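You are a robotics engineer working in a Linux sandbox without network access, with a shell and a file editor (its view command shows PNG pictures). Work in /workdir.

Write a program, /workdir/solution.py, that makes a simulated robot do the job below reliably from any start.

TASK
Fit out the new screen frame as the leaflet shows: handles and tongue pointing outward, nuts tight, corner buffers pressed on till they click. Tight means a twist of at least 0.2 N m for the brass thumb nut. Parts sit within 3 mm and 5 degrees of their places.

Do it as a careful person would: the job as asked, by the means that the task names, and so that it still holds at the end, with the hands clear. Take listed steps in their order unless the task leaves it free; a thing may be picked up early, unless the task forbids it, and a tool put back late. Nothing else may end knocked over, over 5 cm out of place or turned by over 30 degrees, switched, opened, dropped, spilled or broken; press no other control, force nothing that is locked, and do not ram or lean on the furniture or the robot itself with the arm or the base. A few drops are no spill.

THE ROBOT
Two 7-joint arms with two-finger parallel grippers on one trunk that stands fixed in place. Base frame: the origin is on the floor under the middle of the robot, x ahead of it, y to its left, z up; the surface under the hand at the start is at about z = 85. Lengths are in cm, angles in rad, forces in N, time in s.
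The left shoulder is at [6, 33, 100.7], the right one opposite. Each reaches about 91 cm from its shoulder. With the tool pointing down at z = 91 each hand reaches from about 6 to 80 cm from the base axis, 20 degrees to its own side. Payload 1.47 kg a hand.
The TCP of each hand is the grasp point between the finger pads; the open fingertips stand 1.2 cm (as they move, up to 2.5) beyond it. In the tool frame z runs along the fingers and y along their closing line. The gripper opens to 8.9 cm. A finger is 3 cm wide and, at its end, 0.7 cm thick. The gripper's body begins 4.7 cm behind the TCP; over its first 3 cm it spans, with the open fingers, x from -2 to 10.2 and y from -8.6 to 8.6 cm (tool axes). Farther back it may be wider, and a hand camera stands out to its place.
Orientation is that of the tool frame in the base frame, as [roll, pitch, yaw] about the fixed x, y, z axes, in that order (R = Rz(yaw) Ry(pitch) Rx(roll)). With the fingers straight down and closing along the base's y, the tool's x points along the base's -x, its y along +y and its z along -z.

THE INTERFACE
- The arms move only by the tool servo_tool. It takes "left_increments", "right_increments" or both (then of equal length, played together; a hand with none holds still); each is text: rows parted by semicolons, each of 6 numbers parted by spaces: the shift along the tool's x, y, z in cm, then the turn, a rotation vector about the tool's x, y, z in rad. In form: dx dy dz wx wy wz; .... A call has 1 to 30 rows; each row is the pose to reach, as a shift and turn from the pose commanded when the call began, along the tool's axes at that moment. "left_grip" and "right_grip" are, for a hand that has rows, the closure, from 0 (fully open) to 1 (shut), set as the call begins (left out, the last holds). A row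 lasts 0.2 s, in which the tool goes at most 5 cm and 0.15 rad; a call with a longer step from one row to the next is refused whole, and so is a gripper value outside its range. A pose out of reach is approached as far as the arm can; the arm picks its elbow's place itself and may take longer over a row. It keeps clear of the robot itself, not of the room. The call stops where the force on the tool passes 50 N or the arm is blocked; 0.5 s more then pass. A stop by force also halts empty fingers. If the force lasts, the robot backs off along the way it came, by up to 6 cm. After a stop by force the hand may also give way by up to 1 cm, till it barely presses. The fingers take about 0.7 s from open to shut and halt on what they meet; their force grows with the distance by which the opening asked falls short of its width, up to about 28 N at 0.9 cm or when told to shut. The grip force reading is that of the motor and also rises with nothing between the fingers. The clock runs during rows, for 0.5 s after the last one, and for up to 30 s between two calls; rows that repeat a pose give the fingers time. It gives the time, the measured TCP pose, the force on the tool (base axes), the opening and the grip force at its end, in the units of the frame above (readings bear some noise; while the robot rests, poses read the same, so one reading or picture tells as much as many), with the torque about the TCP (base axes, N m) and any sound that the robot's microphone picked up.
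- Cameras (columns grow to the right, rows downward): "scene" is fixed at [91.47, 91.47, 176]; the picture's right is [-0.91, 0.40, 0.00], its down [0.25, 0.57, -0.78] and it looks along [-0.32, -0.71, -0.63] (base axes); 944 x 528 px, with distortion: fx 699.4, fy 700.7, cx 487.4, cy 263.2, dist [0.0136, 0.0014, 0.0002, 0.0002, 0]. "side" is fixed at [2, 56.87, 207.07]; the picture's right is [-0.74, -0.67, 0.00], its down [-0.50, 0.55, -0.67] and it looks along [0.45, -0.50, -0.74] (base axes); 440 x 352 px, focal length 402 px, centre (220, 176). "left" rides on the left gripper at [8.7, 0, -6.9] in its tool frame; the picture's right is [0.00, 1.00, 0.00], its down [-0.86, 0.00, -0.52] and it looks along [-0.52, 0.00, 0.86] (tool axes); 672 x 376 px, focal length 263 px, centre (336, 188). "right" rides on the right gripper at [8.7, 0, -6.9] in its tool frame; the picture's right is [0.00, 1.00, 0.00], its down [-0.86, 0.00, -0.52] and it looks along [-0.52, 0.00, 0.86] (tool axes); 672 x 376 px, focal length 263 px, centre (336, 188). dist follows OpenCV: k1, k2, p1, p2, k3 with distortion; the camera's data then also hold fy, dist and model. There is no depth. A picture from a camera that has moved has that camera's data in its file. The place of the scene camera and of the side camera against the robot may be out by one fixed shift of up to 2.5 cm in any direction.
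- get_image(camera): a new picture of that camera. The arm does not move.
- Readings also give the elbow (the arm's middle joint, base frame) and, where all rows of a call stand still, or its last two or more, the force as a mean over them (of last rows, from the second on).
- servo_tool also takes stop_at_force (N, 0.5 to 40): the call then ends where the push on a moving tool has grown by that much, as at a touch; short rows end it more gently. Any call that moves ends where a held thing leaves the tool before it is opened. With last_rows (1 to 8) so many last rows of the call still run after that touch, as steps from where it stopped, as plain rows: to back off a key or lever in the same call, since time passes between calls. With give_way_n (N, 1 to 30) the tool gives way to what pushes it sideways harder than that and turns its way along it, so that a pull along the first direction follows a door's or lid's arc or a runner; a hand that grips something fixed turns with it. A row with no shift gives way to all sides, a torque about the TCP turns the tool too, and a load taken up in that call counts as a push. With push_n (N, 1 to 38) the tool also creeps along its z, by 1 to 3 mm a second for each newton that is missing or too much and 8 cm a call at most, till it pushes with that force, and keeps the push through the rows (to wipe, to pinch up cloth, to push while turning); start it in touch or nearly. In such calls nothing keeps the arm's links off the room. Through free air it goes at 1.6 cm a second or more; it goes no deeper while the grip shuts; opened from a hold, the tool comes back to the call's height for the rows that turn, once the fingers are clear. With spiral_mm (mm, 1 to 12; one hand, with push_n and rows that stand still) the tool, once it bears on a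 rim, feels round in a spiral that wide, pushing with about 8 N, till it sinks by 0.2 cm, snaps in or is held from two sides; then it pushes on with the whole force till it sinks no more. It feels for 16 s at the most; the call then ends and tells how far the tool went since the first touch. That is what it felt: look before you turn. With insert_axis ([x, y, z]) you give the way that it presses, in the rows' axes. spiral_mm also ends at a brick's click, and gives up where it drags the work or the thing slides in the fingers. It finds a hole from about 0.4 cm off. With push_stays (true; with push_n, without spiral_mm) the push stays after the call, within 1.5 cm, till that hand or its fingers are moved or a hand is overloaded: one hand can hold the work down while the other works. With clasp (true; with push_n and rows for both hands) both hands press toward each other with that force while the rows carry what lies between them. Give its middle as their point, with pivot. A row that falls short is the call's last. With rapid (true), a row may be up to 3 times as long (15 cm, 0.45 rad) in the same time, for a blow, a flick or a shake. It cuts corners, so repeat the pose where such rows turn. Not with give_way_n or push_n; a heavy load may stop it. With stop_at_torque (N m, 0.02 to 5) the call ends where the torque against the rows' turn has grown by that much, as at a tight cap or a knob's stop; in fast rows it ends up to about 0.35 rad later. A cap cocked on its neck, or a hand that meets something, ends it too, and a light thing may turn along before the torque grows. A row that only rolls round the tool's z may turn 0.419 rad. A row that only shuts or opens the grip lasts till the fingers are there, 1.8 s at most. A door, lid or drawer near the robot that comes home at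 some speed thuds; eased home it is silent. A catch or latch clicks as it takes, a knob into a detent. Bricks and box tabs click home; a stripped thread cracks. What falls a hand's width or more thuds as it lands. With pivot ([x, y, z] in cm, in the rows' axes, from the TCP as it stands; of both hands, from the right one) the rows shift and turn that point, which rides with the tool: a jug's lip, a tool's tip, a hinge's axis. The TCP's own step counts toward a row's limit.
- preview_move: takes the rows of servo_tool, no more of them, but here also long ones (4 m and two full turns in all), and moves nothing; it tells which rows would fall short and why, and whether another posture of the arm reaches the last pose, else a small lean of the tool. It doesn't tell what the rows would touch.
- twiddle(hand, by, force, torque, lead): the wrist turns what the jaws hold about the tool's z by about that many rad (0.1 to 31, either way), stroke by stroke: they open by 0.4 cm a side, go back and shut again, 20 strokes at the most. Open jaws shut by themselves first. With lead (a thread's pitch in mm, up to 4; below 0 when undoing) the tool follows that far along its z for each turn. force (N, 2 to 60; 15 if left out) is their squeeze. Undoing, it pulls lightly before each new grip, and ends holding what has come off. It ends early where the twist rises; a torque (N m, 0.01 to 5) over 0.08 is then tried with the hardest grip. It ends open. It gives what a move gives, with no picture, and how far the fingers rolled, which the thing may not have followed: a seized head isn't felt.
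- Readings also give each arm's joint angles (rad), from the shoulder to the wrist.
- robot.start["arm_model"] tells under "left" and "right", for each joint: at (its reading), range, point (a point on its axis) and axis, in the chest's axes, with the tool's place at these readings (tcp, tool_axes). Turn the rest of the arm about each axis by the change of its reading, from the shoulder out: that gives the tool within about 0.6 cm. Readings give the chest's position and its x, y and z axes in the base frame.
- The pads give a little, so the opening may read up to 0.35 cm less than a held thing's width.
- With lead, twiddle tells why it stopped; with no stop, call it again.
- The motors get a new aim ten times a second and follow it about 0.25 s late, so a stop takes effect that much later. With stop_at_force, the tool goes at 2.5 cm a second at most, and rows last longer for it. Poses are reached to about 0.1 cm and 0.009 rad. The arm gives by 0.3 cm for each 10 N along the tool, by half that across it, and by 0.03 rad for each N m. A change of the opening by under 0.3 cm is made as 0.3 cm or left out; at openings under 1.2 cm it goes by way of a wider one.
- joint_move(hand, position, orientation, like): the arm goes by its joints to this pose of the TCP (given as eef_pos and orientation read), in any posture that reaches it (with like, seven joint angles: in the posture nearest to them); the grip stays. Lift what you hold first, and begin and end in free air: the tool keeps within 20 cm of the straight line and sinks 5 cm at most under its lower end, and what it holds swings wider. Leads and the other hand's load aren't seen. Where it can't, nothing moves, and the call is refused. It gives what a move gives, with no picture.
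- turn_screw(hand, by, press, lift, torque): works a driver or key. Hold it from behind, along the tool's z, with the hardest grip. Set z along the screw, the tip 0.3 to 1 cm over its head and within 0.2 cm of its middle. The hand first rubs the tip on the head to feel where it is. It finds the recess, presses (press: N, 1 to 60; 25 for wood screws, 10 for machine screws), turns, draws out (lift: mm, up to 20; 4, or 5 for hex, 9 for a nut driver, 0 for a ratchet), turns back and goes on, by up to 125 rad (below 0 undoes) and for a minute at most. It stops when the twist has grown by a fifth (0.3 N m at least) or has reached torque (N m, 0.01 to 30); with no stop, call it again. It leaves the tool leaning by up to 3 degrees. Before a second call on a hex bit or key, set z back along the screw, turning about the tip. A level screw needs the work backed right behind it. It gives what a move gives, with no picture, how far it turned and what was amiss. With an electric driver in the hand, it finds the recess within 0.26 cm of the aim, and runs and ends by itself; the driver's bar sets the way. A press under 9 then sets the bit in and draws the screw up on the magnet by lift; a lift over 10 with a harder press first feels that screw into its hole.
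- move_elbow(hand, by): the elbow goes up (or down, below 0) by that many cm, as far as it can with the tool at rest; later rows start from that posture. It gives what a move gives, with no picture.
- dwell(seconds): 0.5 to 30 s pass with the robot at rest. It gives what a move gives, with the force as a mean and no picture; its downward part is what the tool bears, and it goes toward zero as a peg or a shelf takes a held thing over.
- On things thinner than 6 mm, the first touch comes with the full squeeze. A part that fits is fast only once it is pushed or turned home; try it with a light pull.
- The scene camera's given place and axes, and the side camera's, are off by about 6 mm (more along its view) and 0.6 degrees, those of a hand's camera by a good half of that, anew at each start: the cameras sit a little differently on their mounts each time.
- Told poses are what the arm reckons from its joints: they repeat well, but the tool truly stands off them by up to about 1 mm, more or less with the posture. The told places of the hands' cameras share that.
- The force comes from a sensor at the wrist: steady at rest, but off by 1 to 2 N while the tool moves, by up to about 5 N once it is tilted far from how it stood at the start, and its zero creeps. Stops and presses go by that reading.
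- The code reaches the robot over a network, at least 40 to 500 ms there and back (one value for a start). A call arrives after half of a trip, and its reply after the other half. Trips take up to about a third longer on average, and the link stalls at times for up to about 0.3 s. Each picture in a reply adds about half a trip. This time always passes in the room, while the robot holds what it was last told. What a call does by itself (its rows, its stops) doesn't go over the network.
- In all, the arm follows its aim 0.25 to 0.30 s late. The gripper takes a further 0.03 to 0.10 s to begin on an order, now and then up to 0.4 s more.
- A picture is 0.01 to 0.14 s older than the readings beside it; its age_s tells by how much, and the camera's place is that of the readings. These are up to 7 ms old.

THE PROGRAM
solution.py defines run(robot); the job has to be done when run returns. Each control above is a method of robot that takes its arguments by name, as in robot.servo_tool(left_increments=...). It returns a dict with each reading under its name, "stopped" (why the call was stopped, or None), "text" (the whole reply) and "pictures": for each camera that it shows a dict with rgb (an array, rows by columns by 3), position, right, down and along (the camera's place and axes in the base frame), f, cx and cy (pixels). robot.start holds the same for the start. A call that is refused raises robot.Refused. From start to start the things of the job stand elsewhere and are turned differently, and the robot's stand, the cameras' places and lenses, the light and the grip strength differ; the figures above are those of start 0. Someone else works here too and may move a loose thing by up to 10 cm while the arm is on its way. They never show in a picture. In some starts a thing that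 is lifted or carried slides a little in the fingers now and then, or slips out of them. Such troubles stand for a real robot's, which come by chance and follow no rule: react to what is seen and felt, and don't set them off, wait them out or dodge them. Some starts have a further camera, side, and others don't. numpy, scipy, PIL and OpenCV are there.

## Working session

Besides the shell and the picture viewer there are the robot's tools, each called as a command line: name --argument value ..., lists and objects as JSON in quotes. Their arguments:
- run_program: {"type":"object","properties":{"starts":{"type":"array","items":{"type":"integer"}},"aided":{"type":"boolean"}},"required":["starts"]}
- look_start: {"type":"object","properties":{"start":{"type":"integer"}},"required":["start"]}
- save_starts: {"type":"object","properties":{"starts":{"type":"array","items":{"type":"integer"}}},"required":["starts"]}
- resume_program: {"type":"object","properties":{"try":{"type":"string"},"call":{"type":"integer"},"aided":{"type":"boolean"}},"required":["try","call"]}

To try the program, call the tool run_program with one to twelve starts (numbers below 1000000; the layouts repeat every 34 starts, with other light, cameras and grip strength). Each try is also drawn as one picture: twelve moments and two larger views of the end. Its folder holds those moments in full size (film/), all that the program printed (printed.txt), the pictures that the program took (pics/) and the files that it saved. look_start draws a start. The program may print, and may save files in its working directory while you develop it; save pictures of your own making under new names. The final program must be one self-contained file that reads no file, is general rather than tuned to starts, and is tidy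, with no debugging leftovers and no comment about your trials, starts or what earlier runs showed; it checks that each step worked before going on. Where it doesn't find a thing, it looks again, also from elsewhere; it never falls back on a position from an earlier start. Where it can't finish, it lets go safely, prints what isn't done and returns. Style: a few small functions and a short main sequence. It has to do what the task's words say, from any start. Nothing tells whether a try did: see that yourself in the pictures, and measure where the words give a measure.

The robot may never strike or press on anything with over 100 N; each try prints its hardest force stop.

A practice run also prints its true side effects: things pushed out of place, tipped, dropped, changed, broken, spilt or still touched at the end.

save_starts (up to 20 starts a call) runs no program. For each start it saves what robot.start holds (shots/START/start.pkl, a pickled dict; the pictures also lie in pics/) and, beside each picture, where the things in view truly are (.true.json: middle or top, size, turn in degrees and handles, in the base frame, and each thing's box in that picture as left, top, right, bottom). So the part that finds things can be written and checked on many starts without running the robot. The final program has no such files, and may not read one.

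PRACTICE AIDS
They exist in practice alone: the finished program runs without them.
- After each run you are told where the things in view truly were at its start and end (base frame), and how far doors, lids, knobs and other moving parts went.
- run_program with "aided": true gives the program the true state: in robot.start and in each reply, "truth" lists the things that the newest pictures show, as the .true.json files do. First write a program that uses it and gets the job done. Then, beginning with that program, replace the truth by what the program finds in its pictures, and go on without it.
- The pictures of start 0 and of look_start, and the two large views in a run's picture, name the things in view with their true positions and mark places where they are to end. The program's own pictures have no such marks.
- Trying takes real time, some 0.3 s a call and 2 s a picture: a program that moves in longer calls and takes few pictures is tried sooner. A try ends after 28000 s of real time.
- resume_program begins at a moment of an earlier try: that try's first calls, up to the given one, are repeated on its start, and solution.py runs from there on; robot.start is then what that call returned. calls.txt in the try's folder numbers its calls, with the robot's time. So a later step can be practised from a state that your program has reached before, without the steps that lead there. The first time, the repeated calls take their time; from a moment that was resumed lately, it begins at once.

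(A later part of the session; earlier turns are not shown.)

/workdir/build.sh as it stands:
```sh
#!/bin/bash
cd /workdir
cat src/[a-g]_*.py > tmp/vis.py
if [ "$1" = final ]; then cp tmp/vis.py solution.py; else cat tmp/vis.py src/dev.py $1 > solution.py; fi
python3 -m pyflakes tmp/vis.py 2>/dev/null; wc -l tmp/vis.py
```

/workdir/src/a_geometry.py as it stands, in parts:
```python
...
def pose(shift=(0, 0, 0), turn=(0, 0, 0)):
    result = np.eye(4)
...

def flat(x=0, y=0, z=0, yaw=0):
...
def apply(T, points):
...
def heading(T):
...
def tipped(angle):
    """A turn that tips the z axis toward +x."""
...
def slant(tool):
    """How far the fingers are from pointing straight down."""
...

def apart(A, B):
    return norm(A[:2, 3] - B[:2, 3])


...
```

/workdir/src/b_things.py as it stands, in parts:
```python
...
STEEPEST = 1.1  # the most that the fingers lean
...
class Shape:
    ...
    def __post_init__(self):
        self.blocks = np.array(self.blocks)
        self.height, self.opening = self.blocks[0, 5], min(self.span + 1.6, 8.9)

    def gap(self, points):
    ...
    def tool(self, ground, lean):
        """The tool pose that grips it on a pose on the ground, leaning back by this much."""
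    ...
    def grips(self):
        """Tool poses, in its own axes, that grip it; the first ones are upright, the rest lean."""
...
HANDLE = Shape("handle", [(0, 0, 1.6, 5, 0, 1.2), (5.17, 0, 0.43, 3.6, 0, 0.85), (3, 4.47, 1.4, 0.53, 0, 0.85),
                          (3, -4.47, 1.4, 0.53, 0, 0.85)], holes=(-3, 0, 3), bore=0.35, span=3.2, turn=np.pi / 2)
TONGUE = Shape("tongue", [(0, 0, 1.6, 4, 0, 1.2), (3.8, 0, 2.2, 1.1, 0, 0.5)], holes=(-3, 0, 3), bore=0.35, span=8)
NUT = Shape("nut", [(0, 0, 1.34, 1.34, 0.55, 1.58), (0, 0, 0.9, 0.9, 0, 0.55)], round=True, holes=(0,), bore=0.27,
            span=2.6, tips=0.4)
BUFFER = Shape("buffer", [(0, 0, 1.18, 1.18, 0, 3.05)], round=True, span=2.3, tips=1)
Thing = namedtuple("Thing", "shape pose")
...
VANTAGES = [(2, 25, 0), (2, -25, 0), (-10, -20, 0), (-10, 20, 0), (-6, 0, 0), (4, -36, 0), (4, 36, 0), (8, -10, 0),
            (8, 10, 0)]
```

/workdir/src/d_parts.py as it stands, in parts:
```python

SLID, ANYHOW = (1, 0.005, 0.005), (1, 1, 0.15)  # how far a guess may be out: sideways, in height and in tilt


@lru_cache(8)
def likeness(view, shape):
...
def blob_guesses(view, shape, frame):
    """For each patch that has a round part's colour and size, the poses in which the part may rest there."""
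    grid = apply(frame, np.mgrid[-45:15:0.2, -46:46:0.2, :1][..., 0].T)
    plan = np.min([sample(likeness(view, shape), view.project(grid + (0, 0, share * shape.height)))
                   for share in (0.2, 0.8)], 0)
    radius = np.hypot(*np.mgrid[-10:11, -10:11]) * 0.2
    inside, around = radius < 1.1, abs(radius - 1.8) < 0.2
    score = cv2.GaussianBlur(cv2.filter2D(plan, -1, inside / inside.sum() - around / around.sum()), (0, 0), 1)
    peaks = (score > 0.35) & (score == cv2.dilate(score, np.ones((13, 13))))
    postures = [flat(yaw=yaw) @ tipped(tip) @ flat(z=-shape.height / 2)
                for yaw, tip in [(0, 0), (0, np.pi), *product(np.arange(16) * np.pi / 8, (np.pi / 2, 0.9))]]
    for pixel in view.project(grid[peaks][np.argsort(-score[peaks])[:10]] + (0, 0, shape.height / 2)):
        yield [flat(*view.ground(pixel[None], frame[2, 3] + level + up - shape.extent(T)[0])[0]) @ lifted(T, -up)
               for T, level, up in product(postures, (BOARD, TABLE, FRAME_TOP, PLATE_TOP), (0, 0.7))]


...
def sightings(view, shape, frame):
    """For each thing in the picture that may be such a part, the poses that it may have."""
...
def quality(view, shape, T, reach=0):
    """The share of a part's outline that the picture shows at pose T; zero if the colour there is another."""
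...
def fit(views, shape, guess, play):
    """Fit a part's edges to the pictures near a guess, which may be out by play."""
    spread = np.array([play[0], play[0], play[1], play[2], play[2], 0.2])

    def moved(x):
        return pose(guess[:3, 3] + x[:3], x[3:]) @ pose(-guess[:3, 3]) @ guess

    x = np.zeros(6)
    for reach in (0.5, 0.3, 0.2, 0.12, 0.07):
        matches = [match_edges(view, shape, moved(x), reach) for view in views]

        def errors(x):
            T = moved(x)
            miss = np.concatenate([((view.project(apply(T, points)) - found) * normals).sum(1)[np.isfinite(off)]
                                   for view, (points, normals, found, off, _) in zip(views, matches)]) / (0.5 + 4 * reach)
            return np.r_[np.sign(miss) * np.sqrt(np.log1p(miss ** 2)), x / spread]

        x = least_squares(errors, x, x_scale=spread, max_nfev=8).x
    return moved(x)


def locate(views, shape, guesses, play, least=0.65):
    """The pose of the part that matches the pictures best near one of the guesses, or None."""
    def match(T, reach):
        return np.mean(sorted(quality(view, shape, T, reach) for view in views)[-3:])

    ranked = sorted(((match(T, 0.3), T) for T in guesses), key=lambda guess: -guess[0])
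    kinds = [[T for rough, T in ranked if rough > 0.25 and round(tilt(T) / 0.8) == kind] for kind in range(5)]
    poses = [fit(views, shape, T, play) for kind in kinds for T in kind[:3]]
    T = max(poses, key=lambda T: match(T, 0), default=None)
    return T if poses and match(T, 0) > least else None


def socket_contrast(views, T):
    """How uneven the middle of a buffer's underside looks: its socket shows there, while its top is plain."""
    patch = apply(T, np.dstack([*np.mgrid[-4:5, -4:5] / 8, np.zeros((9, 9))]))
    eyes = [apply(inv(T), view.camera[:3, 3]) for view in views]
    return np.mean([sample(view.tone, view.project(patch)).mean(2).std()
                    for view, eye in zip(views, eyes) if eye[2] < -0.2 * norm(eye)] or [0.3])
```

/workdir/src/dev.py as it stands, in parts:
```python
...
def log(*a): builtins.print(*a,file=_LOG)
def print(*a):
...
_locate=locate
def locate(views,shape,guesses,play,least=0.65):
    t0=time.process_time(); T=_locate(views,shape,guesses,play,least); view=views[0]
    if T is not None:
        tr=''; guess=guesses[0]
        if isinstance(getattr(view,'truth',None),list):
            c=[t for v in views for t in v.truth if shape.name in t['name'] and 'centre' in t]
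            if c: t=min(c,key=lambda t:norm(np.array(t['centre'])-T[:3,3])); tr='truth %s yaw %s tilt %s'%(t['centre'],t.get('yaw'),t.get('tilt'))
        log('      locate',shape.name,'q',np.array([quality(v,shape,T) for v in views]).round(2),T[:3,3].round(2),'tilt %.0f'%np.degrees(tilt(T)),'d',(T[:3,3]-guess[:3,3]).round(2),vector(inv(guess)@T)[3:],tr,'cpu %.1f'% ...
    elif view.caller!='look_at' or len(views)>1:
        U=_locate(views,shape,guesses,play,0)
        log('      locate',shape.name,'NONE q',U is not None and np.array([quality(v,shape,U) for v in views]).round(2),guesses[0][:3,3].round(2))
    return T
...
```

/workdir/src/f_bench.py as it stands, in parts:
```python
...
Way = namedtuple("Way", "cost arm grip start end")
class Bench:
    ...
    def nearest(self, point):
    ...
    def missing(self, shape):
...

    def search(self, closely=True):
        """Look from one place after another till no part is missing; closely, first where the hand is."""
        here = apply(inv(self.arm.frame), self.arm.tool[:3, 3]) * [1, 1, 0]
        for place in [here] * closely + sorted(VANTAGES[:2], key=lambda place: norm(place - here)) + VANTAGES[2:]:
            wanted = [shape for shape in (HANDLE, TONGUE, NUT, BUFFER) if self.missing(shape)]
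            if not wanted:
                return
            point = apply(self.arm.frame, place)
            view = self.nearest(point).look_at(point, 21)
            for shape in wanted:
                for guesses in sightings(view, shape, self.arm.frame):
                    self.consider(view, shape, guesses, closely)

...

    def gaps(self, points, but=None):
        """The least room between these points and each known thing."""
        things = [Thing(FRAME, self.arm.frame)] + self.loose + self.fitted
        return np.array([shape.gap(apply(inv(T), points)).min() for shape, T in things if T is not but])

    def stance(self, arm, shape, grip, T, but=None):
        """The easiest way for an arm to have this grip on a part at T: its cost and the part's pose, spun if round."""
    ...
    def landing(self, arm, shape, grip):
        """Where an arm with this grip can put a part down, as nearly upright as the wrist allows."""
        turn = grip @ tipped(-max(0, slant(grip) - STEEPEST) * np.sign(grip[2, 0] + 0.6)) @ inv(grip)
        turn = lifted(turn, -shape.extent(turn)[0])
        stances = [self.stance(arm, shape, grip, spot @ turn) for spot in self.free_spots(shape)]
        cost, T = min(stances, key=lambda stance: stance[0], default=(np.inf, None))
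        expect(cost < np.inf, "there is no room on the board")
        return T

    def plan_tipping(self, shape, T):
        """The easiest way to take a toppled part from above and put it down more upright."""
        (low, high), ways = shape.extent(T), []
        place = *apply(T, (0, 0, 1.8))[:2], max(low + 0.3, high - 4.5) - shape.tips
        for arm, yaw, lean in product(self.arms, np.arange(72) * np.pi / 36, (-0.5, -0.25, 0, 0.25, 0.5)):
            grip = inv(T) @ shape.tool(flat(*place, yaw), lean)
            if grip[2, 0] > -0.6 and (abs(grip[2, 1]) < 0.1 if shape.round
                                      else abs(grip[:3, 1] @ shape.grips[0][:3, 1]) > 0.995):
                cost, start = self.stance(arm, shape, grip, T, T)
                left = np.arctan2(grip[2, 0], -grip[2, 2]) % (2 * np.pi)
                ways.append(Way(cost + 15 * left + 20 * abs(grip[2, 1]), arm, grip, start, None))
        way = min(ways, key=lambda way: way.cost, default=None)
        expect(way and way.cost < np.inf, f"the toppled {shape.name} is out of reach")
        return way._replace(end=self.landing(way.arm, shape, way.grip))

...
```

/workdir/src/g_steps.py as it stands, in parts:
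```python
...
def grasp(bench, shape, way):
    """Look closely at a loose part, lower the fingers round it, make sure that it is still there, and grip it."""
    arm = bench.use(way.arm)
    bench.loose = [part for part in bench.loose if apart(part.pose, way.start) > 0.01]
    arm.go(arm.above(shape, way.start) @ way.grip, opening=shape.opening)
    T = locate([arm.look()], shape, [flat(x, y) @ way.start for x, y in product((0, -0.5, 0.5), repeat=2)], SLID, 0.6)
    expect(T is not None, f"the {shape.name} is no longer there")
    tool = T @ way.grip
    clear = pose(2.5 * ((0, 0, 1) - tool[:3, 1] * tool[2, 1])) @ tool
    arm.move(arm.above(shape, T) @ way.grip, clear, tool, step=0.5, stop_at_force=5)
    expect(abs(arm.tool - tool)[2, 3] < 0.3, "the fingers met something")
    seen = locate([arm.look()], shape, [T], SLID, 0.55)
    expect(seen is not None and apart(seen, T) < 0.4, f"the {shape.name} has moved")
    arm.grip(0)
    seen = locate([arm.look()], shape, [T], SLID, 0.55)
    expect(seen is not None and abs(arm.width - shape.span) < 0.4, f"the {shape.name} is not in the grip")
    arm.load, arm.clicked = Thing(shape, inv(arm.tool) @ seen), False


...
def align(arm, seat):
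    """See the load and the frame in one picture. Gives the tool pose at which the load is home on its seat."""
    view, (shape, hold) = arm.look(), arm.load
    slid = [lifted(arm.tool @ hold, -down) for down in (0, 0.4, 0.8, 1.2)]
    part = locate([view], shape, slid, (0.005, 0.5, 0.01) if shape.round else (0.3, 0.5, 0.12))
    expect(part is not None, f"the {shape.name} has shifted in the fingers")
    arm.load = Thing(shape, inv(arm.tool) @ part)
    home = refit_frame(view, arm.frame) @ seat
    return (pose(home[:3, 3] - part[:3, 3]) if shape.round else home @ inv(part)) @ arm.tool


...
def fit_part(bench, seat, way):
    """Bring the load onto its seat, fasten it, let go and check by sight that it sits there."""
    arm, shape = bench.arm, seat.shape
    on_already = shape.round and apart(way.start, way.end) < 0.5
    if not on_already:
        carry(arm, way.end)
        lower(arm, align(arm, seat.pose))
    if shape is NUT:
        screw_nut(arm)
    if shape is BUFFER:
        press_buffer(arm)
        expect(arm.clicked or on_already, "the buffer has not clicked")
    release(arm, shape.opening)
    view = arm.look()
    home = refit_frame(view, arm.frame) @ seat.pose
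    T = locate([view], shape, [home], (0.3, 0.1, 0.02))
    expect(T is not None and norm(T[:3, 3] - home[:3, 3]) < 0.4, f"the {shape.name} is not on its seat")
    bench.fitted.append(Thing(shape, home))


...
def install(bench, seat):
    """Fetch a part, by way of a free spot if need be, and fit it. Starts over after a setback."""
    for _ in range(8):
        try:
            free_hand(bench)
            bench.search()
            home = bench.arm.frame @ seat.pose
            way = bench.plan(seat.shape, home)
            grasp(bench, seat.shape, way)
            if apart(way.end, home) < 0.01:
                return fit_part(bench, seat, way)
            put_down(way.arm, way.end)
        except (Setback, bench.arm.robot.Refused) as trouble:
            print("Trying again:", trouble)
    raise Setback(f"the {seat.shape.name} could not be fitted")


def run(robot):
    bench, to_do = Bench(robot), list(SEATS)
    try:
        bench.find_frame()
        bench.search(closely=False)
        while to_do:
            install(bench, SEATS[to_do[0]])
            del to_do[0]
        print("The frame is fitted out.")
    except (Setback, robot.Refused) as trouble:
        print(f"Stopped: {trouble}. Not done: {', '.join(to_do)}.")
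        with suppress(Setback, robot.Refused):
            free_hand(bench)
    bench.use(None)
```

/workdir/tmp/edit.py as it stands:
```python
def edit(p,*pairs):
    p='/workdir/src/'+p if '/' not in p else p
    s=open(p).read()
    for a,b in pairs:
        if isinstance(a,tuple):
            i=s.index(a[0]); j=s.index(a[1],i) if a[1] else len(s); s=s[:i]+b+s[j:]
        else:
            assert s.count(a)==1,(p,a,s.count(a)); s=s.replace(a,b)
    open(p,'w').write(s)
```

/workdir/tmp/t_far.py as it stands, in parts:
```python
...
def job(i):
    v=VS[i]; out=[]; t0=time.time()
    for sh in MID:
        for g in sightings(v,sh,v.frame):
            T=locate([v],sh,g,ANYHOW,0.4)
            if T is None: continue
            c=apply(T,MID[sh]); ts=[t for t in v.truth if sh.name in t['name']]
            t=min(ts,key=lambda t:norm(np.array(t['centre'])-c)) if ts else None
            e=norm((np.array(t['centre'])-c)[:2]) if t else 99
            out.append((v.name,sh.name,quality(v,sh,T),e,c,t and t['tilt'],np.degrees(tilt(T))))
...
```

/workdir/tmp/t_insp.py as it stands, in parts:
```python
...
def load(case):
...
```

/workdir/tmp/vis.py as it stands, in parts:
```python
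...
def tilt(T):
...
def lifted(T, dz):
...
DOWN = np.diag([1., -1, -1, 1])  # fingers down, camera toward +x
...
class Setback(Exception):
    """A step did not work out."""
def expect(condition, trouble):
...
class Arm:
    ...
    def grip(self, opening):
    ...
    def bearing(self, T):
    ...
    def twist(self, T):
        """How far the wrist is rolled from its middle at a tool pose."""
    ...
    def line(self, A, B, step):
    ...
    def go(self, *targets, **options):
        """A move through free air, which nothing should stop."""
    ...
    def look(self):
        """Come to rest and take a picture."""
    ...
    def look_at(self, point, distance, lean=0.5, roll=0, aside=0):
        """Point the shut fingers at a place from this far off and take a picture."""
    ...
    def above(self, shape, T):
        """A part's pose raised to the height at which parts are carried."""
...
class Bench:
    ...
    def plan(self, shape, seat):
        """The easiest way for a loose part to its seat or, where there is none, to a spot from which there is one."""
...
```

```bash
cd /workdir; python3 - <<'E'
import pickle,numpy as np
np.set_printoptions(precision=1,suppress=True)
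R=pickle.load(open('tmp/far.pkl','rb'))
for n,k in (('handle',14),('nut',16),('buffer',8)):
    for x in sorted([x for x in R if x[1]==n and x[3]>=2.5],key=lambda x:-x[2])[:k]: print(n,x[0],'%.2f'%x[2],x[4],'e %.1f'%x[3],round(x[6]))
E
```

```text
handle 021_start45/v024_l 0.83 [74.1 26.3 87.6] e 4.1 179
handle 021_start38/v010_l 0.81 [74.  26.2 87.5] e 4.0 179
handle 021_start35/v020_r 0.80 [ 66.6 -59.5  96.2] e 74.7 88
handle 021_start38/v011_r 0.80 [77.4 -1.6 92.4] e 24.0 43
handle 021_start41/v011_r 0.79 [76.4 -3.7 92.3] e 26.0 15
handle 021_start35/v036_l 0.79 [74.6  2.5 94.2] e 14.8 79
handle 021_start40/v011_r 0.78 [81.   5.7 83.9] e 17.9 152
handle 022_start38/v060_l 0.78 [87.9 23.7 83.6] e 19.7 60
handle 021_start40/v011_r 0.78 [80.9  2.7 83.8] e 20.7 138
handle 022_start34/v011_r 0.77 [78.9  2.1 88.2] e 20.7 85
handle 021_start37/v011_r 0.77 [79.1  2.5 88.3] e 20.4 47
handle 021_start35/v016_r 0.77 [77.  -1.2 92.4] e 19.0 124
handle 021_start35/v081_l 0.76 [58.3 -1.  95.3] e 18.5 97
handle 020_start14/v011_r 0.75 [77.   3.7 85.5] e 18.7 114
nut 021_start35/v028_l 0.90 [59.4 41.1 94.6] e 60.6 99
nut 021_start40/v053_l 0.88 [59.5 41.1 94.9] e 29.9 99
nut 021_start35/v057_l 0.88 [60.  43.9 95.4] e 63.3 102
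nut 021_start35/v081_l 0.86 [57.4 39.2 91.1] e 59.0 40
nut 021_start35/v032_l 0.85 [57.4 43.  88.4] e 62.8 42
nut 021_start40/v010_l 0.85 [59.4 41.6 94.4] e 61.1 99
nut 022_start42/v054_l 0.85 [60.  43.7 95.6] e 42.8 102
nut 021_start45/v024_l 0.85 [59.4 41.3 94.4] e 60.8 100
nut 021_start35/v010_l 0.84 [59.2 41.6 94.3] e 61.1 99
nut 021_start35/v077_l 0.84 [59.3 41.7 94.2] e 61.2 99
nut 022_start42/v010_l 0.83 [59.2 41.2 94.4] e 60.7 99
nut 021_start43/v010_l 0.83 [59.4 41.1 94.7] e 60.5 100
nut 022_start38/v052_l 0.82 [59.2 41.3 94.3] e 44.6 99
nut 021_start44/v010_l 0.82 [59.4 41.  94.8] e 60.4 99
nut 021_start37/v010_l 0.81 [59.5 40.8 94.8] e 60.3 100
nut 021_start42/v010_l 0.81 [59.2 41.6 94.3] e 61.0 99
buffer 021_start35/v057_l 0.80 [48.9 20.7 88.5] e 18.4 47
buffer 022_start34/v052_l 0.80 [54.4 41.2 90.3] e 16.5 88
buffer 021_start35/v044_l 0.78 [54.4 41.1 90.2] e 9.3 88
buffer 021_start35/v093_l 0.78 [54.5 41.3 90.1] e 9.4 88
buffer 022_start42/v050_r 0.77 [ 47.4 -19.   86.7] e 11.4 84
buffer 021_start34/v010_l 0.77 [74.3 37.  89.1] e 13.6 44
buffer 020_start14/v010_l 0.76 [74.5 37.  89.6] e 13.8 58
buffer 021_start45/v024_l 0.75 [52.7 37.8 87.4] e 8.9 49
```

```bash
cd /workdir; python3 - <<'E'
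import sys; sys.path.insert(0,'/workdir/tmp')
from edit import edit
edit('/workdir/tmp/t_far.py',
("T=locate([v],sh,g,ANYHOW,0.4)","T=locate([v],sh,[T for T in g if tilt(T)<0.3],(1,0.1,0.03),0.4) if sys.argv[1]=='u' else locate([v],sh,g,(1,0.1,0.1),0.4)"),
("            if T is None: continue","            if T is None or not (abs((inv(v.frame)@T)[:3,3]-(-15,0,2))<(30,46,4.5)).all(): continue"),
("e=norm((np.array(t['centre'])-c)[:2]) if t else 99","e=norm((np.array(t['centre'])-c)[:2])-2.5*(not sh.round) if t else 99"))
E
time python3 tmp/t_far.py u; time python3 tmp/t_far.py a; python3 - <<'E'
import pickle,numpy as np
np.set_printoptions(precision=1,suppress=True)
R=pickle.load(open('/workdir/tmp/far.pkl','rb'))
for n,k in (('handle',8),('nut',5),('buffer',5)):
    for x in sorted([x for x in R if x[1]==n and x[3]>=2.5],key=lambda x:-x[2])[:k]: print(n,x[0],'%.2f'%x[2],x[4],'e %.1f'%x[3],round(x[6]))
print([(x[1][0],x[5],round(x[6]),round(x[2],2)) for x in R if x[3]<2.5 and x[5]>4])
E
```

```text
58 cpu 1.9424780401690254
handle 56 true q [0.41 0.49 0.66 0.84] err [-2.38 -1.47  1.98] false 6 [0.79 0.77 0.7  0.63 0.59 0.47]
tongue 24 true q [0.62 0.7  0.74 0.84] err [-2.35 -2.26 -2.13] false 0 []
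nut 92 true q [0.55 0.87 0.94 0.97] err [0.22 0.48 1.62] false 40 [0.59 0.57 0.56 0.56 0.56 0.55 0.54 0.52 0.51 0.51 0.5  0.49 0.49 0.49]
buffer 108 true q [0.43 0.72 0.99 1.  ] err [0.09 0.27 1.16] false 206 [0.7  0.67 0.65 0.65 0.64 0.62 0.61 0.6  0.6  0.59 0.59 0.59 0.59 0.59]
58 cpu 8.523732489552991
handle 65 true q [0.41 0.46 0.67 0.83] err [-2.36  0.36  2.11] false 37 [0.81 0.8  0.78 0.78 0.78 0.76 0.74 0.74 0.73 0.72 0.72 0.7  0.7  0.7 ]
tongue 27 true q [0.66 0.68 0.76 0.84] err [-2.35 -1.36  0.36] false 0 []
nut 92 true q [0.79 0.88 0.95 0.98] err [0.18 0.54 1.52] false 238 [0.9  0.85 0.81 0.78 0.77 0.76 0.76 0.75 0.75 0.75 0.74 0.74 0.74 0.74]
buffer 110 true q [0.63 0.92 0.99 1.  ] err [0.09 0.34 1.11] false 446 [0.83 0.78 0.76 0.76 0.76 0.75 0.75 0.75 0.74 0.74 0.74 0.74 0.73 0.73]
handle 021_start35/v081_l 0.81 [74.6  8.5 93.9] e 7.6 76
handle 021_start35/v085_l 0.80 [76.8 -0.2 91.4] e 15.7 108
handle 021_start38/v011_r 0.78 [76.7 -2.3 93.5] e 22.1 54
handle 021_start37/v011_r 0.78 [79.1  2.3 88.4] e 18.0 132
handle 020_start14/v011_r 0.78 [76.8  4.  85.9] e 15.9 66
handle 021_start35/v016_r 0.76 [76.9 -1.6 90.4] e 16.8 15
handle 021_start37/v011_r 0.74 [78.2  0.7 90.2] e 19.4 127
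handle 022_start34/v011_r 0.74 [78.8  1.9 88.3] e 18.4 87
nut 021_start35/v032_l 0.90 [57.4 40.9 89.9] e 60.6 41
nut 021_start35/v081_l 0.85 [57.4 39.2 91. ] e 58.9 40
nut 021_start35/v057_l 0.81 [58.1 46.2 87.3] e 65.8 103
nut 021_start35/v057_l 0.78 [68.3 42.7 90. ] e 61.7 87
nut 021_start35/v093_l 0.77 [57.5 45.9 86.1] e 65.5 51
buffer 021_start35/v057_l 0.83 [48.7 20.3 88.1] e 18.7 47
buffer 021_start35/v093_l 0.78 [54.4 40.6 90.9] e 9.0 88
buffer 021_start35/v057_l 0.76 [75.8 38.  86. ] e 15.2 93
buffer 021_start35/v044_l 0.76 [54.4 40.7 90.9] e 9.0 88
buffer 022_start34/v052_l 0.76 [54.4 41.5 89.9] e 16.8 88
[('h', 39, 132, np.float64(0.69)), ('h', 39, 127, np.float64(0.47)), ('h', 39, 43, np.float64(0.7)), ('h', 39, 8, np.float64(0.61)), ('h', 39, 47, np.float64(0.59)), ('h', 39, 43, np.float64(0.88)), ('h', 39, 134, np.float64(0.8)), ('h', 39, 42, np.float64(0.77)), ('h', 39, 8, np.float64(0.6)), ('b', 91, 54, np.float64(0.99)), ('h', 12, 4, np.float64(0.44)), ('h', 12, 12, np.float64(0.91)), ('t', 35, 33, np.float64(0.96)), ('h', 41, 132, np.float64(0.96)), ('h', 10, 8, np.float64(0.84)), ('h', 10, 68, np.float64(0.48)), ('b', 91, 60, np.float64(0.96)), ('h', 10, 11, np.float64(0.46)), ('h', 41, 41, np.float64(0.9)), ('h', 41, 121, np.float64(0.54)), ('h', 10, 8, np.float64(0.86)), ('b', 91, 87, np.float64(0.91)), ('b', 91, 56, np.float64(0.94)), ('h', 10, 4, np.float64(0.59)), ('h', 41, 32, np.float64(0.51)), ('h', 41, 39, np.float64(0.89)), ('h', 10, 168, np.float64(0.93)), ('b', 91, 90, np.float64(1.0)), ('b', 91, 42, np.float64(0.85)), ('t', 25, 22, np.float64(0.81)), ('n', 180, 179, np.float64(0.86)), ('b', 91, 42, np.float64(0.99)), ('t', 25, 25, np.float64(0.94)), ('b', 91, 95, np.float64(0.99)), ('n', 180, 176, np.float64(0.88)), ('b', 91, 90, np.float64(0.99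)), ('h', 14, 2, np.float64(0.41)), ('h', 14, 14, np.float64(0.83)), ('t', 180, 177, np.float64(0.87)), ('b', 91, 91, np.float64(0.91))]
real	0m58.737s
user	1m52.587s
sys	0m0.922s

real	4m11.464s
user	8m10.878s
sys	0m0.525s
```

```bash
cd /workdir; python3 - <<'E'
import sys; sys.path.insert(0,'/workdir/tmp')
from edit import edit
edit('a_geometry.py',("def apart(A, B):",'''def lean_back(grip):
    """How far the fingers lean back, the camera rising, counted on through nearly a full turn."""
    return (np.arctan2(grip[2, 0], -grip[2, 2]) + 0.3) % (2 * np.pi) - 0.3


def apart(A, B):'''))
edit('b_things.py',("self.height, self.opening = self.blocks[0, 5], min(self.span + 1.6, 8.9)",
"self.height, self.opening = self.blocks[0, 5], min(self.span + 1.6, 8.9)\n        self.middle = np.array([0, 0, self.height / 2])"))
edit('d_parts.py',
(("\nSLID, ANYHOW","@lru_cache"),"\n"),
("near a guess, which may be out by play.","near a guess, which may be out by play: sideways, in height, in tilt."),
("def locate(views, shape, guesses, play, least=0.65):","def locate(views, shape, guesses, least=0.55, play=(1, 0.005, 0.005)):"),
("@ flat(z=-shape.height / 2)\n","@ pose(-shape.middle)\n"),
("+ (0, 0, shape.height / 2)):","+ shape.middle):"),
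("def socket_contrast",'''def candidates(view, shape, frame):
    """Rough poses of all that looks like such a part in one picture, the likeliest first."""
    poses = [locate([view], shape, guesses, 0.8 if shape.round else 0.68, (1, 0.1, 0.1))
             for guesses in sightings(view, shape, frame)]
    return sorted((T for T in poses if T is not None), key=lambda T: -quality(view, shape, T))


def socket_contrast'''))
edit('f_bench.py',
(("    def search","    def gaps"),'''    def is_new(self, shape, T):
        """Whether a pose lies in the work area and is not that of a known part."""
        middle = apply(T, shape.middle)
        return (abs(apply(inv(self.arm.frame), middle) - (-15, 0, 2)) < (30, 46, 4)).all() and all(
            norm(apply(known, shape.middle) - middle) > 1.5 for other, known in self.loose + self.fitted if other is shape)

    def search(self, *first):
        """Look from one place after another till no part is missing."""
        for point in [*first, *apply(self.arm.frame, VANTAGES)]:
            wanted = [shape for shape in (HANDLE, TONGUE, NUT, BUFFER) if self.missing(shape)]
            if not wanted:
                return
            view = self.nearest(point).look_at(point, 21)
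            for shape in wanted:
                for rough in candidates(view, shape, self.arm.frame):
                    T = self.inspect(shape, rough) if self.missing(shape) and self.is_new(shape, rough) else None
                    if T is not None and self.is_new(shape, T):
                        self.loose.append(Thing(shape, T))

    def inspect(self, shape, rough):
        """Look closely at a part from four sides. Gives its pose, however it lies, or None."""
        point = np.r_[apply(rough, shape.middle)[:2], self.arm.frame[2, 3] + 1.5]
        arm = self.nearest(point)
        lean = np.clip((norm((point - arm.shoulder)[:2]) - 62) / 25, 0, 0.6)
        rolls = np.array([2.1, 0.7, -0.7, -2.1]) * np.copysign(1, arm.twist(arm.aim))
        views = [arm.look_at(point, 9.5, lean, roll) for roll in rolls]
        guesses = [T for view in views for group in sightings(view, shape, arm.frame) for T in group
                   if norm(T[:2, 3] - point[:2]) < 3 and self.is_new(shape, T)]
        T = locate(views, shape, [rough] + guesses, 0.7, (1, 1, 0.15))
        if T is not None and shape is BUFFER:
            T = max(T, T @ flat(z=shape.height) @ tipped(np.pi), key=lambda T: socket_contrast(views, T))
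        return T if T is None or tilt(T) > 0.07 else flat(*T[:3, 3], heading(T))

'''),
("tipped(-max(0, slant(grip) - STEEPEST) * np.sign(grip[2, 0] + 0.6))","tipped(min(0, STEEPEST - lean_back(grip)))"),
(("            if grip[2, 0] > -0.6","        way = min(ways"),'''            askew = abs(grip[2, 1]) if shape.round else norm(np.cross(grip[:3, 1], shape.grips[0][:3, 1]))
            if askew < 0.1:
                cost, start = self.stance(arm, shape, grip, T, T)
                ways.append(Way(cost + 15 * lean_back(grip) + 20 * askew, arm, grip, start, None))
'''))
edit('g_steps.py',
("shape, [flat(x, y) @ way.start for x, y in product((0, -0.5, 0.5), repeat=2)], SLID, 0.6)","shape, [way.start])"),
("""    seen = locate([arm.look()], shape, [T], SLID, 0.55)
    expect(seen is not None and apart""","""    seen = locate([arm.look()], shape, [T])
    expect(seen is not None and apart"""),
("[T], SLID, 0.55)","[T])"),
("shape, slid, (0.005","shape, slid, 0.6, (0.005"),
("shape, [home], (0.3","shape, [home], 0.6, (0.3"),
("        bench.search(closely=False)\n","        bench.search()\n"),
("            bench.search()\n            home","            bench.search(np.r_[bench.arm.tool[:2, 3], bench.arm.frame[2, 3]])\n            home"))
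edit('dev.py',("def locate(views,shape,guesses,play,least=0.65):","def locate(views,shape,guesses,least=0.55,play=(1,0.005,0.005)):"),
("_locate(views,shape,guesses,play,least)","_locate(views,shape,guesses,least,play)"),
("_locate(views,shape,guesses,play,0)","_locate(views,shape,guesses,0,play)"))
E
./build.sh; python3 -c "import sys; sys.path.insert(0,'tmp'); import vis"
```

```text
872 tmp/vis.py
```

run_program --starts '[35]' --aided true

```text
start 35: the program ran to its end; ended at 858 s after 517 calls; force stops 0; side effects: none; picture: runs/027_start35/film.png
truly, at the start (base frame, cm): screen handle middle [74.0, 32.5, 87.6], turned -90.0 degrees; screen handle middle [74.0, 22.2, 87.6], turned -90.0 degrees; register tongue middle [75.8, -25.0, 86.8], turned 180.0 degrees; brass thumb nut middle [67.0, -19.0, 87.0], turned -90.0 degrees; brass thumb nut middle [67.0, -25.0, 87.0], turned -90.0 degrees; brass thumb nut middle [67.0, -31.0, 87.0], turned -90.0 degrees; corner buffer middle [61.0, 34.5, 87.8], turned -90.0 degrees; corner buffer middle [61.0, -19.0, 87.8], turned -90.0 degrees; corner buffer middle [61.0, -25.0, 87.8], turned -90.0 degrees; corner buffer middle [61.0, -31.0, 87.8], turned -90.0 degrees; front panel of the first station middle [42.7, -68.2, 85.0], its own corners [[38.8, -52.5, 85.0], [38.4, -82.5, 85.0], [49.0, -84.9, 85.0], [50.2, -53.1, 85.0]], 100% lying open; first near wing screw middle [18.8, -69.6, 87.5], turned to 0.0 degrees (shut 0.0, open 180.0); first near register stop middle [19.2, -69.6, 84.3], slid to 0.0 (shut -4.0, open 4.0); middle panel of the first station middle [58.9, -69.7, 85.0], its own corners [[55.0, -54.2, 85.0], [54.7, -84.0, 85.0], [65.1, -86.0, 85.0], [66.4, -55.0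, 85.0]], 100% lying open
truly, at the end (base frame, cm): screen handle middle [67.5, 14.3, 89.2], turned 90.0 degrees; screen handle middle [67.4, -12.3, 89.2], turned -90.0 degrees; register tongue middle [56.0, 1.0, 89.2], turned 180.0 degrees; brass thumb nut middle [67.4, 12.3, 90.6], turned -144.0 degrees; brass thumb nut middle [67.5, -10.3, 90.6], turned -99.0 degrees; brass thumb nut middle [58.1, 1.0, 90.6], turned -82.0 degrees; corner buffer middle [76.7, 12.3, 90.2], turned -94.0 degrees; corner buffer middle [58.2, -10.3, 90.2], turned -69.0 degrees; corner buffer middle [76.8, -10.3, 90.2], turned -92.0 degrees; corner buffer middle [58.1, 12.3, 90.2], turned -55.0 degrees; front panel of the first station middle [42.7, -68.2, 85.0], its own corners [[38.8, -52.5, 85.0], [38.4, -82.5, 85.0], [49.0, -84.9, 85.0], [50.2, -53.1, 85.0]], 100% lying open; first near wing screw middle [18.8, -69.6, 87.5], turned to 0.0 degrees (shut 0.0, open 180.0); middle panel of the first station middle [58.9, -69.7, 85.0], its own corners [[55.0, -54.2, 85.0], [54.7, -84.0, 85.0], [65.1, -86.0, 85.0], [66.4, -55.0, 85.0]], 100% lying open; sample screen middle [72.5, 57.0, 86.3], turned -90.0 degrees; first near register stop middle [19.2, -69.6, 84.3], slid to 0.0 (shut -4.0, open 4.0)
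truly, parts that move: first near wing screw turns from 0 (shut) to 180 (open) degrees: 0 at the start, 0 to 0 on the way, 0 at the end; first near register stop slides from -40 (shut) to 40 (open) mm: 0 at the start, 0 to 0 on the way, 0 at the end
852 The frame is fitted out.
```

```bash
cd /workdir; grep -E "locate|plan|####" runs/027_start35/log.txt | cut -c1-210 | head -75
```

```text
      locate handle q [0.84] [73.94 24.13 86.86] tilt 1 d [-0.02  0.    0.02] [ 0.005 -0.017  3.14 ] truth [74.0, 22.2, 87.6] yaw -90.0 tilt 0 cpu 0.4
      locate handle q [0.88] [73.79 34.41 87.28] tilt 2 d [ 0.13  0.14 -0.3 ] [-0.024  0.033  3.132] truth [74.0, 32.5, 87.6] yaw -90.0 tilt 0 cpu 0.5
      locate handle q [0.97 0.95 0.9  0.94] [73.94 34.49 87.  ] tilt 1 d [ 0.15  0.08 -0.28] [ 0.025 -0.002 -0.007] truth [74.0, 32.5, 87.6] yaw -90.0 tilt 0 cpu 1.4
      locate handle q [0.92 0.89 0.96 0.96] [73.93 24.18 86.98] tilt 0 d [-0.    0.05  0.12] [-0.011  0.011  0.   ] truth [74.0, 22.2, 87.6] yaw -90.0 tilt 0 cpu 1.5
      locate buffer q [1.] [60.89 34.51 86.2 ] tilt 0 d [-0.04 -0.17 -0.  ] [-0.006  0.003 -0.001] truth [61.0, 34.5, 87.8] yaw -90.0 tilt 0 cpu 0.2
      locate buffer q [0.97 1.   1.   1.  ] [60.95 34.48 89.34] tilt 180 d [ 0.07 -0.03  3.14] [-0.059  3.138  0.006] truth [61.0, 34.5, 87.8] yaw -90.0 tilt 0 cpu 1.3
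      locate tongue q [0.83] [ 77.99 -24.89  86.21] tilt 4 d [ 0.09  0.06 -0.08] [-0.031  0.044  0.023] truth [75.8, -25.0, 86.8] yaw 180.0 tilt 0 cpu 0.4
      locate tongue q [0.8  0.92 0.93 0.88] [ 77.97 -24.92  86.23] tilt 0 d [-0.02 -0.03  0.02] [-0.054 -0.04   0.021] truth [75.8, -25.0, 86.8] yaw 180.0 tilt 0 cpu 1.2
      locate nut q [0.99] [ 67.05 -24.9   86.2 ] tilt 3 d [ 0.08  0.01 -0.  ] [ 0.001 -0.055 -0.037] truth [67.0, -25.0, 87.0] yaw -90.0 tilt 0 cpu 0.4
      locate nut q [0.99] [ 67.19 -31.44  85.04] tilt 9 d [ 0.2  -0.48 -1.15] [-0.155 -0.042 -0.003] truth [67.0, -31.0, 87.0] yaw -90.0 tilt 0 cpu 0.4
      locate nut q [0.99] [ 66.96 -18.88  87.78] tilt 171 d [0.01 0.19 1.59] [-0.     3.065  0.219] truth [67.0, -19.0, 87.0] yaw -90.0 tilt 0 cpu 0.4
      locate nut q [0.97 0.98 0.92 0.98] [ 67.02 -30.91  86.26] tilt 2 d [-0.17  0.53  1.21] [0.163 0.005 0.119] truth [67.0, -31.0, 87.0] yaw -90.0 tilt 0 cpu 2.5
      locate nut q [0.98 0.97 0.98 0.93] [ 67.   -24.91  86.24] tilt 1 d [-0.04 -0.01  0.04] [0.007 0.034 0.142] truth [67.0, -25.0, 87.0] yaw -90.0 tilt 0 cpu 2.8
      locate nut q [0.93 0.98 0.96 0.97] [ 67.01 -18.91  86.23] tilt 2 d [ 0.05 -0.02 -1.55] [-0.177 -3.08  -0.204] truth [67.0, -19.0, 87.0] yaw -90.0 tilt 0 cpu 2.9
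      locate buffer q [0.99] [ 61.05 -24.91  89.28] tilt 178 d [0.13 0.03 3.09] [ 0.    -3.108  0.014] truth [61.0, -25.0, 87.8] yaw -90.0 tilt 0 cpu 0.2
      locate buffer q [1.] [ 60.93 -18.92  89.25] tilt 179 d [ 0.02 -0.22  3.05] [-0.    -3.134 -0.015] truth [61.0, -19.0, 87.8] yaw -90.0 tilt 0 cpu 0.2
      locate buffer q [1.] [ 60.97 -30.95  89.23] tilt 179 d [0.02 0.23 3.04] [ 0.001 -3.136  0.017] truth [61.0, -31.0, 87.8] yaw -90.0 tilt 0 cpu 0.2
      locate buffer q [0.98 1.   1.   0.99] [ 60.96 -18.91  86.27] tilt 0 d [ 0.04  0.   -2.98] [0.081 3.137 0.011] truth [61.0, -19.0, 87.8] yaw -90.0 tilt 0 cpu 1.1
      locate buffer q [1.   1.   1.   0.99] [ 60.98 -30.92  86.28] tilt 0 d [ 0.01  0.04 -2.96] [-0.162  3.136 -0.018] truth [61.0, -31.0, 87.8] yaw -90.0 tilt 0 cpu 1.3
      locate buffer q [0.99 0.99 1.   1.  ] [ 60.97 -24.92  86.29] tilt 0 d [-0.08 -0.01 -3.  ] [ 0.219  3.102 -0.011] truth [61.0, -25.0, 87.8] yaw -90.0 tilt 0 cpu 1.1
== plan handle left cost 5.3 lean 0 [73.9 34.5 87. ] tilt 0 sl 0 tw -0.0 -> [67.4 12.4 88.6] tw -2.8 cpu 0.1
      locate handle q [0.94] [73.92 34.51 87.01] tilt 0 d [-0.01  0.01  0.  ] [-0.005  0.005  0.001] truth [74.0, 32.5, 87.6] yaw -90.0 tilt 0 cpu 0.1
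      locate handle q [0.94] [73.93 34.52 87.01] tilt 1 d [0.01 0.01 0.  ] [-0.004  0.001  0.001] truth [74.0, 32.5, 87.6] yaw -90.0 tilt 0 cpu 0.1
      locate handle q [0.93] [73.94 34.54 87.01] tilt 1 d [0.02 0.03 0.  ] [-0.004  0.001 -0.004] truth [74.0, 32.5, 87.6] yaw -90.0 tilt 0 cpu 0.1
      locate handle q [0.89] [67.37 12.48 92.52] tilt 1 d [-0.04  0.02 -0.03] [ 0.005  0.007 -0.002] truth [67.4, 14.5, 93.2] yaw 91.0 tilt 1 cpu 0.1
      locate handle q [0.93] [67.5  12.22 88.57] tilt 1 d [ 0.06 -0.04 -0.02] [-0.004  0.01  -0.002] truth [67.5, 14.2, 89.2] yaw 90.0 tilt 0 cpu 0.1
== plan handle left cost 3.1 lean 30 [73.9 24.2 87. ] tilt 0 sl 30 tw 0.1 -> [ 67.4 -10.3  88.6] tw 0.6 cpu 0.1
      locate handle q [0.94] [73.92 24.22 86.98] tilt 0 d [-0.01  0.04  0.  ] [-0.002  0.004  0.003] truth [74.0, 22.2, 87.6] yaw -90.0 tilt 0 cpu 0.1
      locate handle q [0.93] [73.91 24.24 86.98] tilt 1 d [-0.02  0.02  0.  ] [-0.004  0.006 -0.002] truth [74.0, 22.2, 87.6] yaw -90.0 tilt 0 cpu 0.1
      locate handle q [0.94] [73.92 24.31 86.98] tilt 1 d [-0.    0.09  0.  ] [-0.004  0.005 -0.007] truth [74.0, 22.2, 87.6] yaw -90.0 tilt 0 cpu 0.1
      locate handle q [0.92] [ 67.47 -10.29  92.81] tilt 1 d [ 0.08 -0.03  0.08] [ 0.006  0.014 -0.001] truth [67.5, -12.3, 93.4] yaw -90.0 tilt 1 cpu 0.1
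      locate handle q [0.89] [ 67.37 -10.25  88.63] tilt 1 d [ 0.   -0.    0.02] [-0.006  0.014  0.003] truth [67.4, -12.3, 89.2] yaw -90.0 tilt 0 cpu 0.1
== plan tongue right cost 3.2 lean 20 [ 78.  -24.9  86.2] tilt 0 sl 20 tw -0.1 -> [58.1  1.  88.6] tw -0.6 cpu 0.1
      locate tongue q [0.98] [ 77.96 -24.93  86.23] tilt 0 d [-0.01 -0.01 -0.  ] [-0.    -0.003 -0.003] truth [75.8, -25.0, 86.8] yaw 180.0 tilt 0 cpu 0.1
      locate tongue q [0.98] [ 77.99 -24.93  86.23] tilt 0 d [ 0.04  0.01 -0.  ] [ 0.    -0.001  0.003] truth [75.8, -25.0, 86.8] yaw 180.0 tilt 0 cpu 0.1
      locate tongue q [0.97] [ 77.98 -24.76  86.23] tilt 0 d [ 0.02  0.18 -0.  ] [-0.001 -0.005  0.004] truth [75.8, -24.9, 86.8] yaw -180.0 tilt 0 cpu 0.1
      locate tongue q [0.96] [58.05  0.92 92.49] tilt 1 d [-0.01  0.01 -0.04] [ 0.    -0.008 -0.001] truth [55.9, 0.9, 93.1] yaw 180.0 tilt 0 cpu 0.1
      locate tongue q [0.96] [58.16  1.07 88.54] tilt 1 d [ 0.    0.02 -0.02] [ 0.009 -0.021  0.001] truth [56.0, 1.0, 89.2] yaw 180.0 tilt 0 cpu 0.1
== plan nut right cost 2.7 lean 0 [ 67.  -24.9  86.2] tilt 0 sl 0 tw -0.0 -> [ 67.5 -10.2  89.8] tw -0.1 cpu 0.2
      locate nut q [0.98] [ 66.99 -24.94  86.24] tilt 0 d [-0.02 -0.03 -0.  ] [ 0.    -0.    -0.038] truth [67.0, -25.0, 87.0] yaw -90.0 tilt 0 cpu 0.1
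      locate nut q [0.95] [ 66.98 -24.96  86.24] tilt 0 d [-0.   -0.01  0.  ] [ 0.    -0.002  0.009] truth [67.0, -25.0, 87.0] yaw -90.0 tilt 0 cpu 0.1
      locate nut q [0.93] [ 66.98 -24.95  86.24] tilt 0 d [-0.01 -0.01  0.  ] [ 0.001 -0.004 -0.008] truth [67.0, -25.0, 87.0] yaw -90.0 tilt 0 cpu 0.1
      locate nut q [0.88] [ 67.49 -10.17  92.61] tilt 1 d [ 0.   -0.   -0.04] [ 0.005 -0.006 -0.06 ] truth [67.5, -10.2, 93.4] yaw -78.0 tilt 0 cpu 0.1
      locate nut q [0.85] [ 67.46 -10.21  89.89] tilt 1 d [0.04 0.02 0.03] [ 0.016 -0.007 -0.144] truth [67.4, -10.3, 90.6] yaw -100.0 tilt 0 cpu 0.1
== plan nut right cost 1.5 lean 0 [ 67.  -30.9  86.3] tilt 0 sl 0 tw 0.1 -> [58.2  1.1 89.8] tw -0.1 cpu 0.1
      locate nut q [0.97] [ 67.   -30.94  86.26] tilt 0 d [-0.01 -0.03 -0.  ] [ 0.    -0.001 -0.135] truth [67.0, -31.0, 87.0] yaw -90.0 tilt 0 cpu 0.1
      locate nut q [0.92] [ 67.   -30.94  86.26] tilt 0 d [-0. -0.  0.] [ 0.    -0.002  0.041] truth [67.0, -31.0, 87.0] yaw -90.0 tilt 0 cpu 0.1
      locate nut q [0.93] [ 66.99 -30.98  86.26] tilt 0 d [-0.01 -0.04  0.  ] [-0.    -0.003  0.   ] truth [67.0, -31.1, 87.0] yaw -90.0 tilt 1 cpu 0.1
      locate nut q [0.88] [58.07  1.04 92.52] tilt 1 d [ 0.   -0.   -0.04] [-0.001 -0.01   0.022] truth [58.1, 1.0, 93.3] yaw -59.0 tilt 1 cpu 0.1
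      locate nut q [0.92] [58.15  1.06 89.78] tilt 1 d [-0.01 -0.05  0.01] [ 0.003 -0.008 -0.081] truth [58.2, 1.0, 90.6] yaw -82.0 tilt 0 cpu 0.1
== plan nut right cost 10.9 lean 0 [ 67.  -18.9  86.2] tilt 0 sl 0 tw 1.2 -> [51.9  8.  86.2] tw 0.1 cpu 0.8
      locate nut q [0.9] [ 66.98 -18.91  86.23] tilt 0 d [-0.02 -0.   -0.  ] [-0.     0.     0.102] truth [67.0, -19.0, 87.0] yaw -90.0 tilt 0 cpu 0.1
      locate nut q [0.74] [ 67.02 -18.93  86.23] tilt 0 d [ 0.04 -0.02 -0.  ] [-0.001  0.    -0.098] truth [67.0, -19.0, 87.0] yaw -90.0 tilt 0 cpu 0.1
      locate nut q [0.67] [ 67.01 -18.95  86.23] tilt 0 d [ 0.03 -0.04  0.  ] [-0.002 -0.001 -0.013] truth [67.0, -19.0, 87.0] yaw -90.0 tilt 1 cpu 0.1
      locate nut q [1.] [51.91  8.01 87.77] tilt 171 d [ 0.03 -0.02  1.57] [-0.003  3.012 -0.132] truth [52.0, 8.0, 87.0] yaw -131.0 tilt 0 cpu 0.5
      locate nut q [0.85] [55.79 41.3  89.33] tilt 40 d [-1.66 -3.77  3.13] [-0.343  0.642  0.853] truth [52.0, 8.0, 87.0] yaw -131.0 tilt 0 cpu 0.5
      locate nut q [0.98 0.98 0.98 0.97] [51.94  8.05 86.23] tilt 1 d [ 0.03  0.04 -1.55] [-0.182 -3.025  0.152] truth [52.0, 8.0, 87.0] yaw -131.0 tilt 0 cpu 2.4
== plan nut left cost 2.4 lean 0 [51.9  8.1 86.2] tilt 0 sl 0 tw 0.1 -> [67.5 12.3 89.8] tw 0.1 cpu 0.1
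      locate nut q [0.98] [51.89  8.05 86.23] tilt 0 d [-0.04 -0.   -0.  ] [-0.    -0.001  0.075] truth [52.0, 8.0, 87.0] yaw -131.0 tilt 0 cpu 0.0
      locate nut q [0.9] [51.88  8.04 86.23] tilt 0 d [-0.01 -0.    0.  ] [-0.002 -0.    -0.031] truth [52.0, 8.0, 87.0] yaw -131.0 tilt 0 cpu 0.1
      locate nut q [0.89] [51.89  8.06 86.23] tilt 0 d [0.   0.01 0.  ] [-0.    -0.001  0.002] truth [52.0, 8.0, 87.0] yaw -131.0 tilt 0 cpu 0.1
      locate nut q [0.88] [67.41 12.26 92.59] tilt 1 d [ 0.   -0.   -0.02] [ 0.002 -0.005 -0.006] truth [67.5, 12.2, 93.4] yaw -128.0 tilt 1 cpu 0.1
      locate nut q [0.89] [67.44 12.34 89.89] tilt 1 d [ 0.05  0.02 -0.  ] [-0.006 -0.013  0.056] truth [67.4, 12.3, 90.6] yaw -144.0 tilt 0 cpu 0.0
== plan buffer left cost 1.9 lean 20 [60.9 34.5 86.3] tilt 0 sl 20 tw -0.3 -> [76.8 12.3 88.6] tw 0.0 cpu 0.2
      locate buffer q [1.] [60.92 34.5  86.29] tilt 0 d [-0.03  0.03 -0.  ] [-0.001 -0.001 -0.008] truth [61.0, 34.5, 87.8] yaw -90.0 tilt 0 cpu 0.0
      locate buffer q [0.99] [60.93 34.49 86.29] tilt 0 d [ 0.01 -0.01  0.  ] [-0.001 -0.004  0.001] truth [61.0, 34.5, 87.8] yaw -90.0 tilt 0 cpu 0.0
      locate buffer q [0.97] [60.93 34.52 86.29] tilt 0 d [0.01 0.02 0.  ] [-0.002 -0.003  0.042] truth [61.0, 34.5, 87.8] yaw -90.0 tilt 0 cpu 0.0
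      locate buffer q [0.97] [76.75 12.44 92.65] tilt 1 d [-0.   -0.   -0.12] [-0.001 -0.007 -0.133] truth [76.8, 12.4, 94.3] yaw -94.0 tilt 0 cpu 0.1
      locate buffer q [0.99] [76.66 12.35 88.68] tilt 1 d [ 0.03 -0.   -0.02] [-0.007 -0.006  0.041] truth [76.7, 12.3, 90.2] yaw -94.0 tilt 0 cpu 0.0
== plan buffer right cost 2.0 lean 20 [ 61.  -24.9  86.3] tilt 0 sl 20 tw -0.0 -> [ 76.7 -10.3  88.6] tw -0.1 cpu 0.1
      locate buffer q [1.] [ 60.96 -24.93  86.29] tilt 0 d [-0.01 -0.02 -0.  ] [-0.    -0.     0.056] truth [61.0, -25.0, 87.8] yaw -90.0 tilt 0 cpu 0.0
      locate buffer q [0.97] [ 60.99 -24.94  86.29] tilt 0 d [ 0.03 -0.01 -0.  ] [ 0.004 -0.003 -0.07 ] truth [61.0, -25.0, 87.8] yaw -90.0 tilt 0 cpu 0.0
      locate buffer q [0.91] [ 60.99 -24.91  86.29] tilt 0 d [0.02 0.02 0.  ] [-0.    -0.002  0.098] truth [61.0, -25.0, 87.8] yaw -90.0 tilt 0 cpu 0.0
      locate buffer q [0.89] [ 76.7  -10.41  92.44] tilt 0 d [ 0.   -0.   -0.06] [ 0.    -0.006 -0.032] truth [76.7, -10.5, 94.0] yaw -92.0 tilt 0 cpu 0.1
      locate buffer q [0.99] [ 76.76 -10.16  88.71] tilt 0 d [ 0.03  0.01 -0.01] [ 0.002 -0.003  0.058] truth [76.8, -10.3, 90.2] yaw -92.0 tilt 0 cpu 0.0
```

```bash
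cd /workdir; cat > tmp/x_slip.py <<'E'

_carry=carry; _STATE={}
def carry(arm,T):
    st=_STATE
    if not st:
        rng=st['rng']=np.random.default_rng(int(abs(arm.robot.start['left_eef_pos'][0])*1000)+7)
        st['seen']={}; st['force']=rng.random()<0.5
        st['when']={('handle',int(rng.integers(1,3))),('tongue',1),('nut',int(rng.integers(1,4))),('buffer',int(rng.integers(1,5)))}
    shape,hold=arm.load; rng=st['rng']; n=st['seen'][shape.name]=st['seen'].get(shape.name,0)+1
    if (shape.name,n) not in st['when']: return _carry(arm,T)
    A,B=arm.above(shape,arm.aim@hold)@inv(hold),arm.above(shape,T)@inv(hold)
    path=[A]+arm.line(A,B,0.5); U=path[min(int(len(path)*rng.uniform(0.3,1.1)),len(path)-1)]
    forced=shape.round and st['force']
    if forced:
        part=flat(*(U@hold)[:3,3]); part[0,3]=min(part[0,3],68)
        U=part@flat(yaw=arm.bearing(part)+rng.uniform(-0.6,0.6))@tipped(-min(1.15,slant(A)+rng.uniform(0.8,1.1)))@DOWN@flat(z=-3.2)
    arm.go(A,step=1.5); arm.go(U)
    arm.grip(min(8.9,shape.opening+1)); arm.go(lifted(arm.aim,2)); arm.grip(0)
    log('DROP',shape.name,'forced' if forced else 'natural',(U@hold)[:3,3].round(1))
    raise Setback('test drop of '+shape.name)
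E
./build.sh tmp/x_slip.py; cat > tmp/summ.sh <<'E'
#!/bin/bash
for d in /workdir/runs/$1_*; do echo "== $(basename $d)"; grep -E "^####|^DROP|^== plan.*tilt [1-9]|Traceback|Error" $d/log.txt | grep -v "test drop" | cut -c1-${2:-150}; done
E
chmod +x tmp/summ.sh
```

```text
872 tmp/vis.py
```

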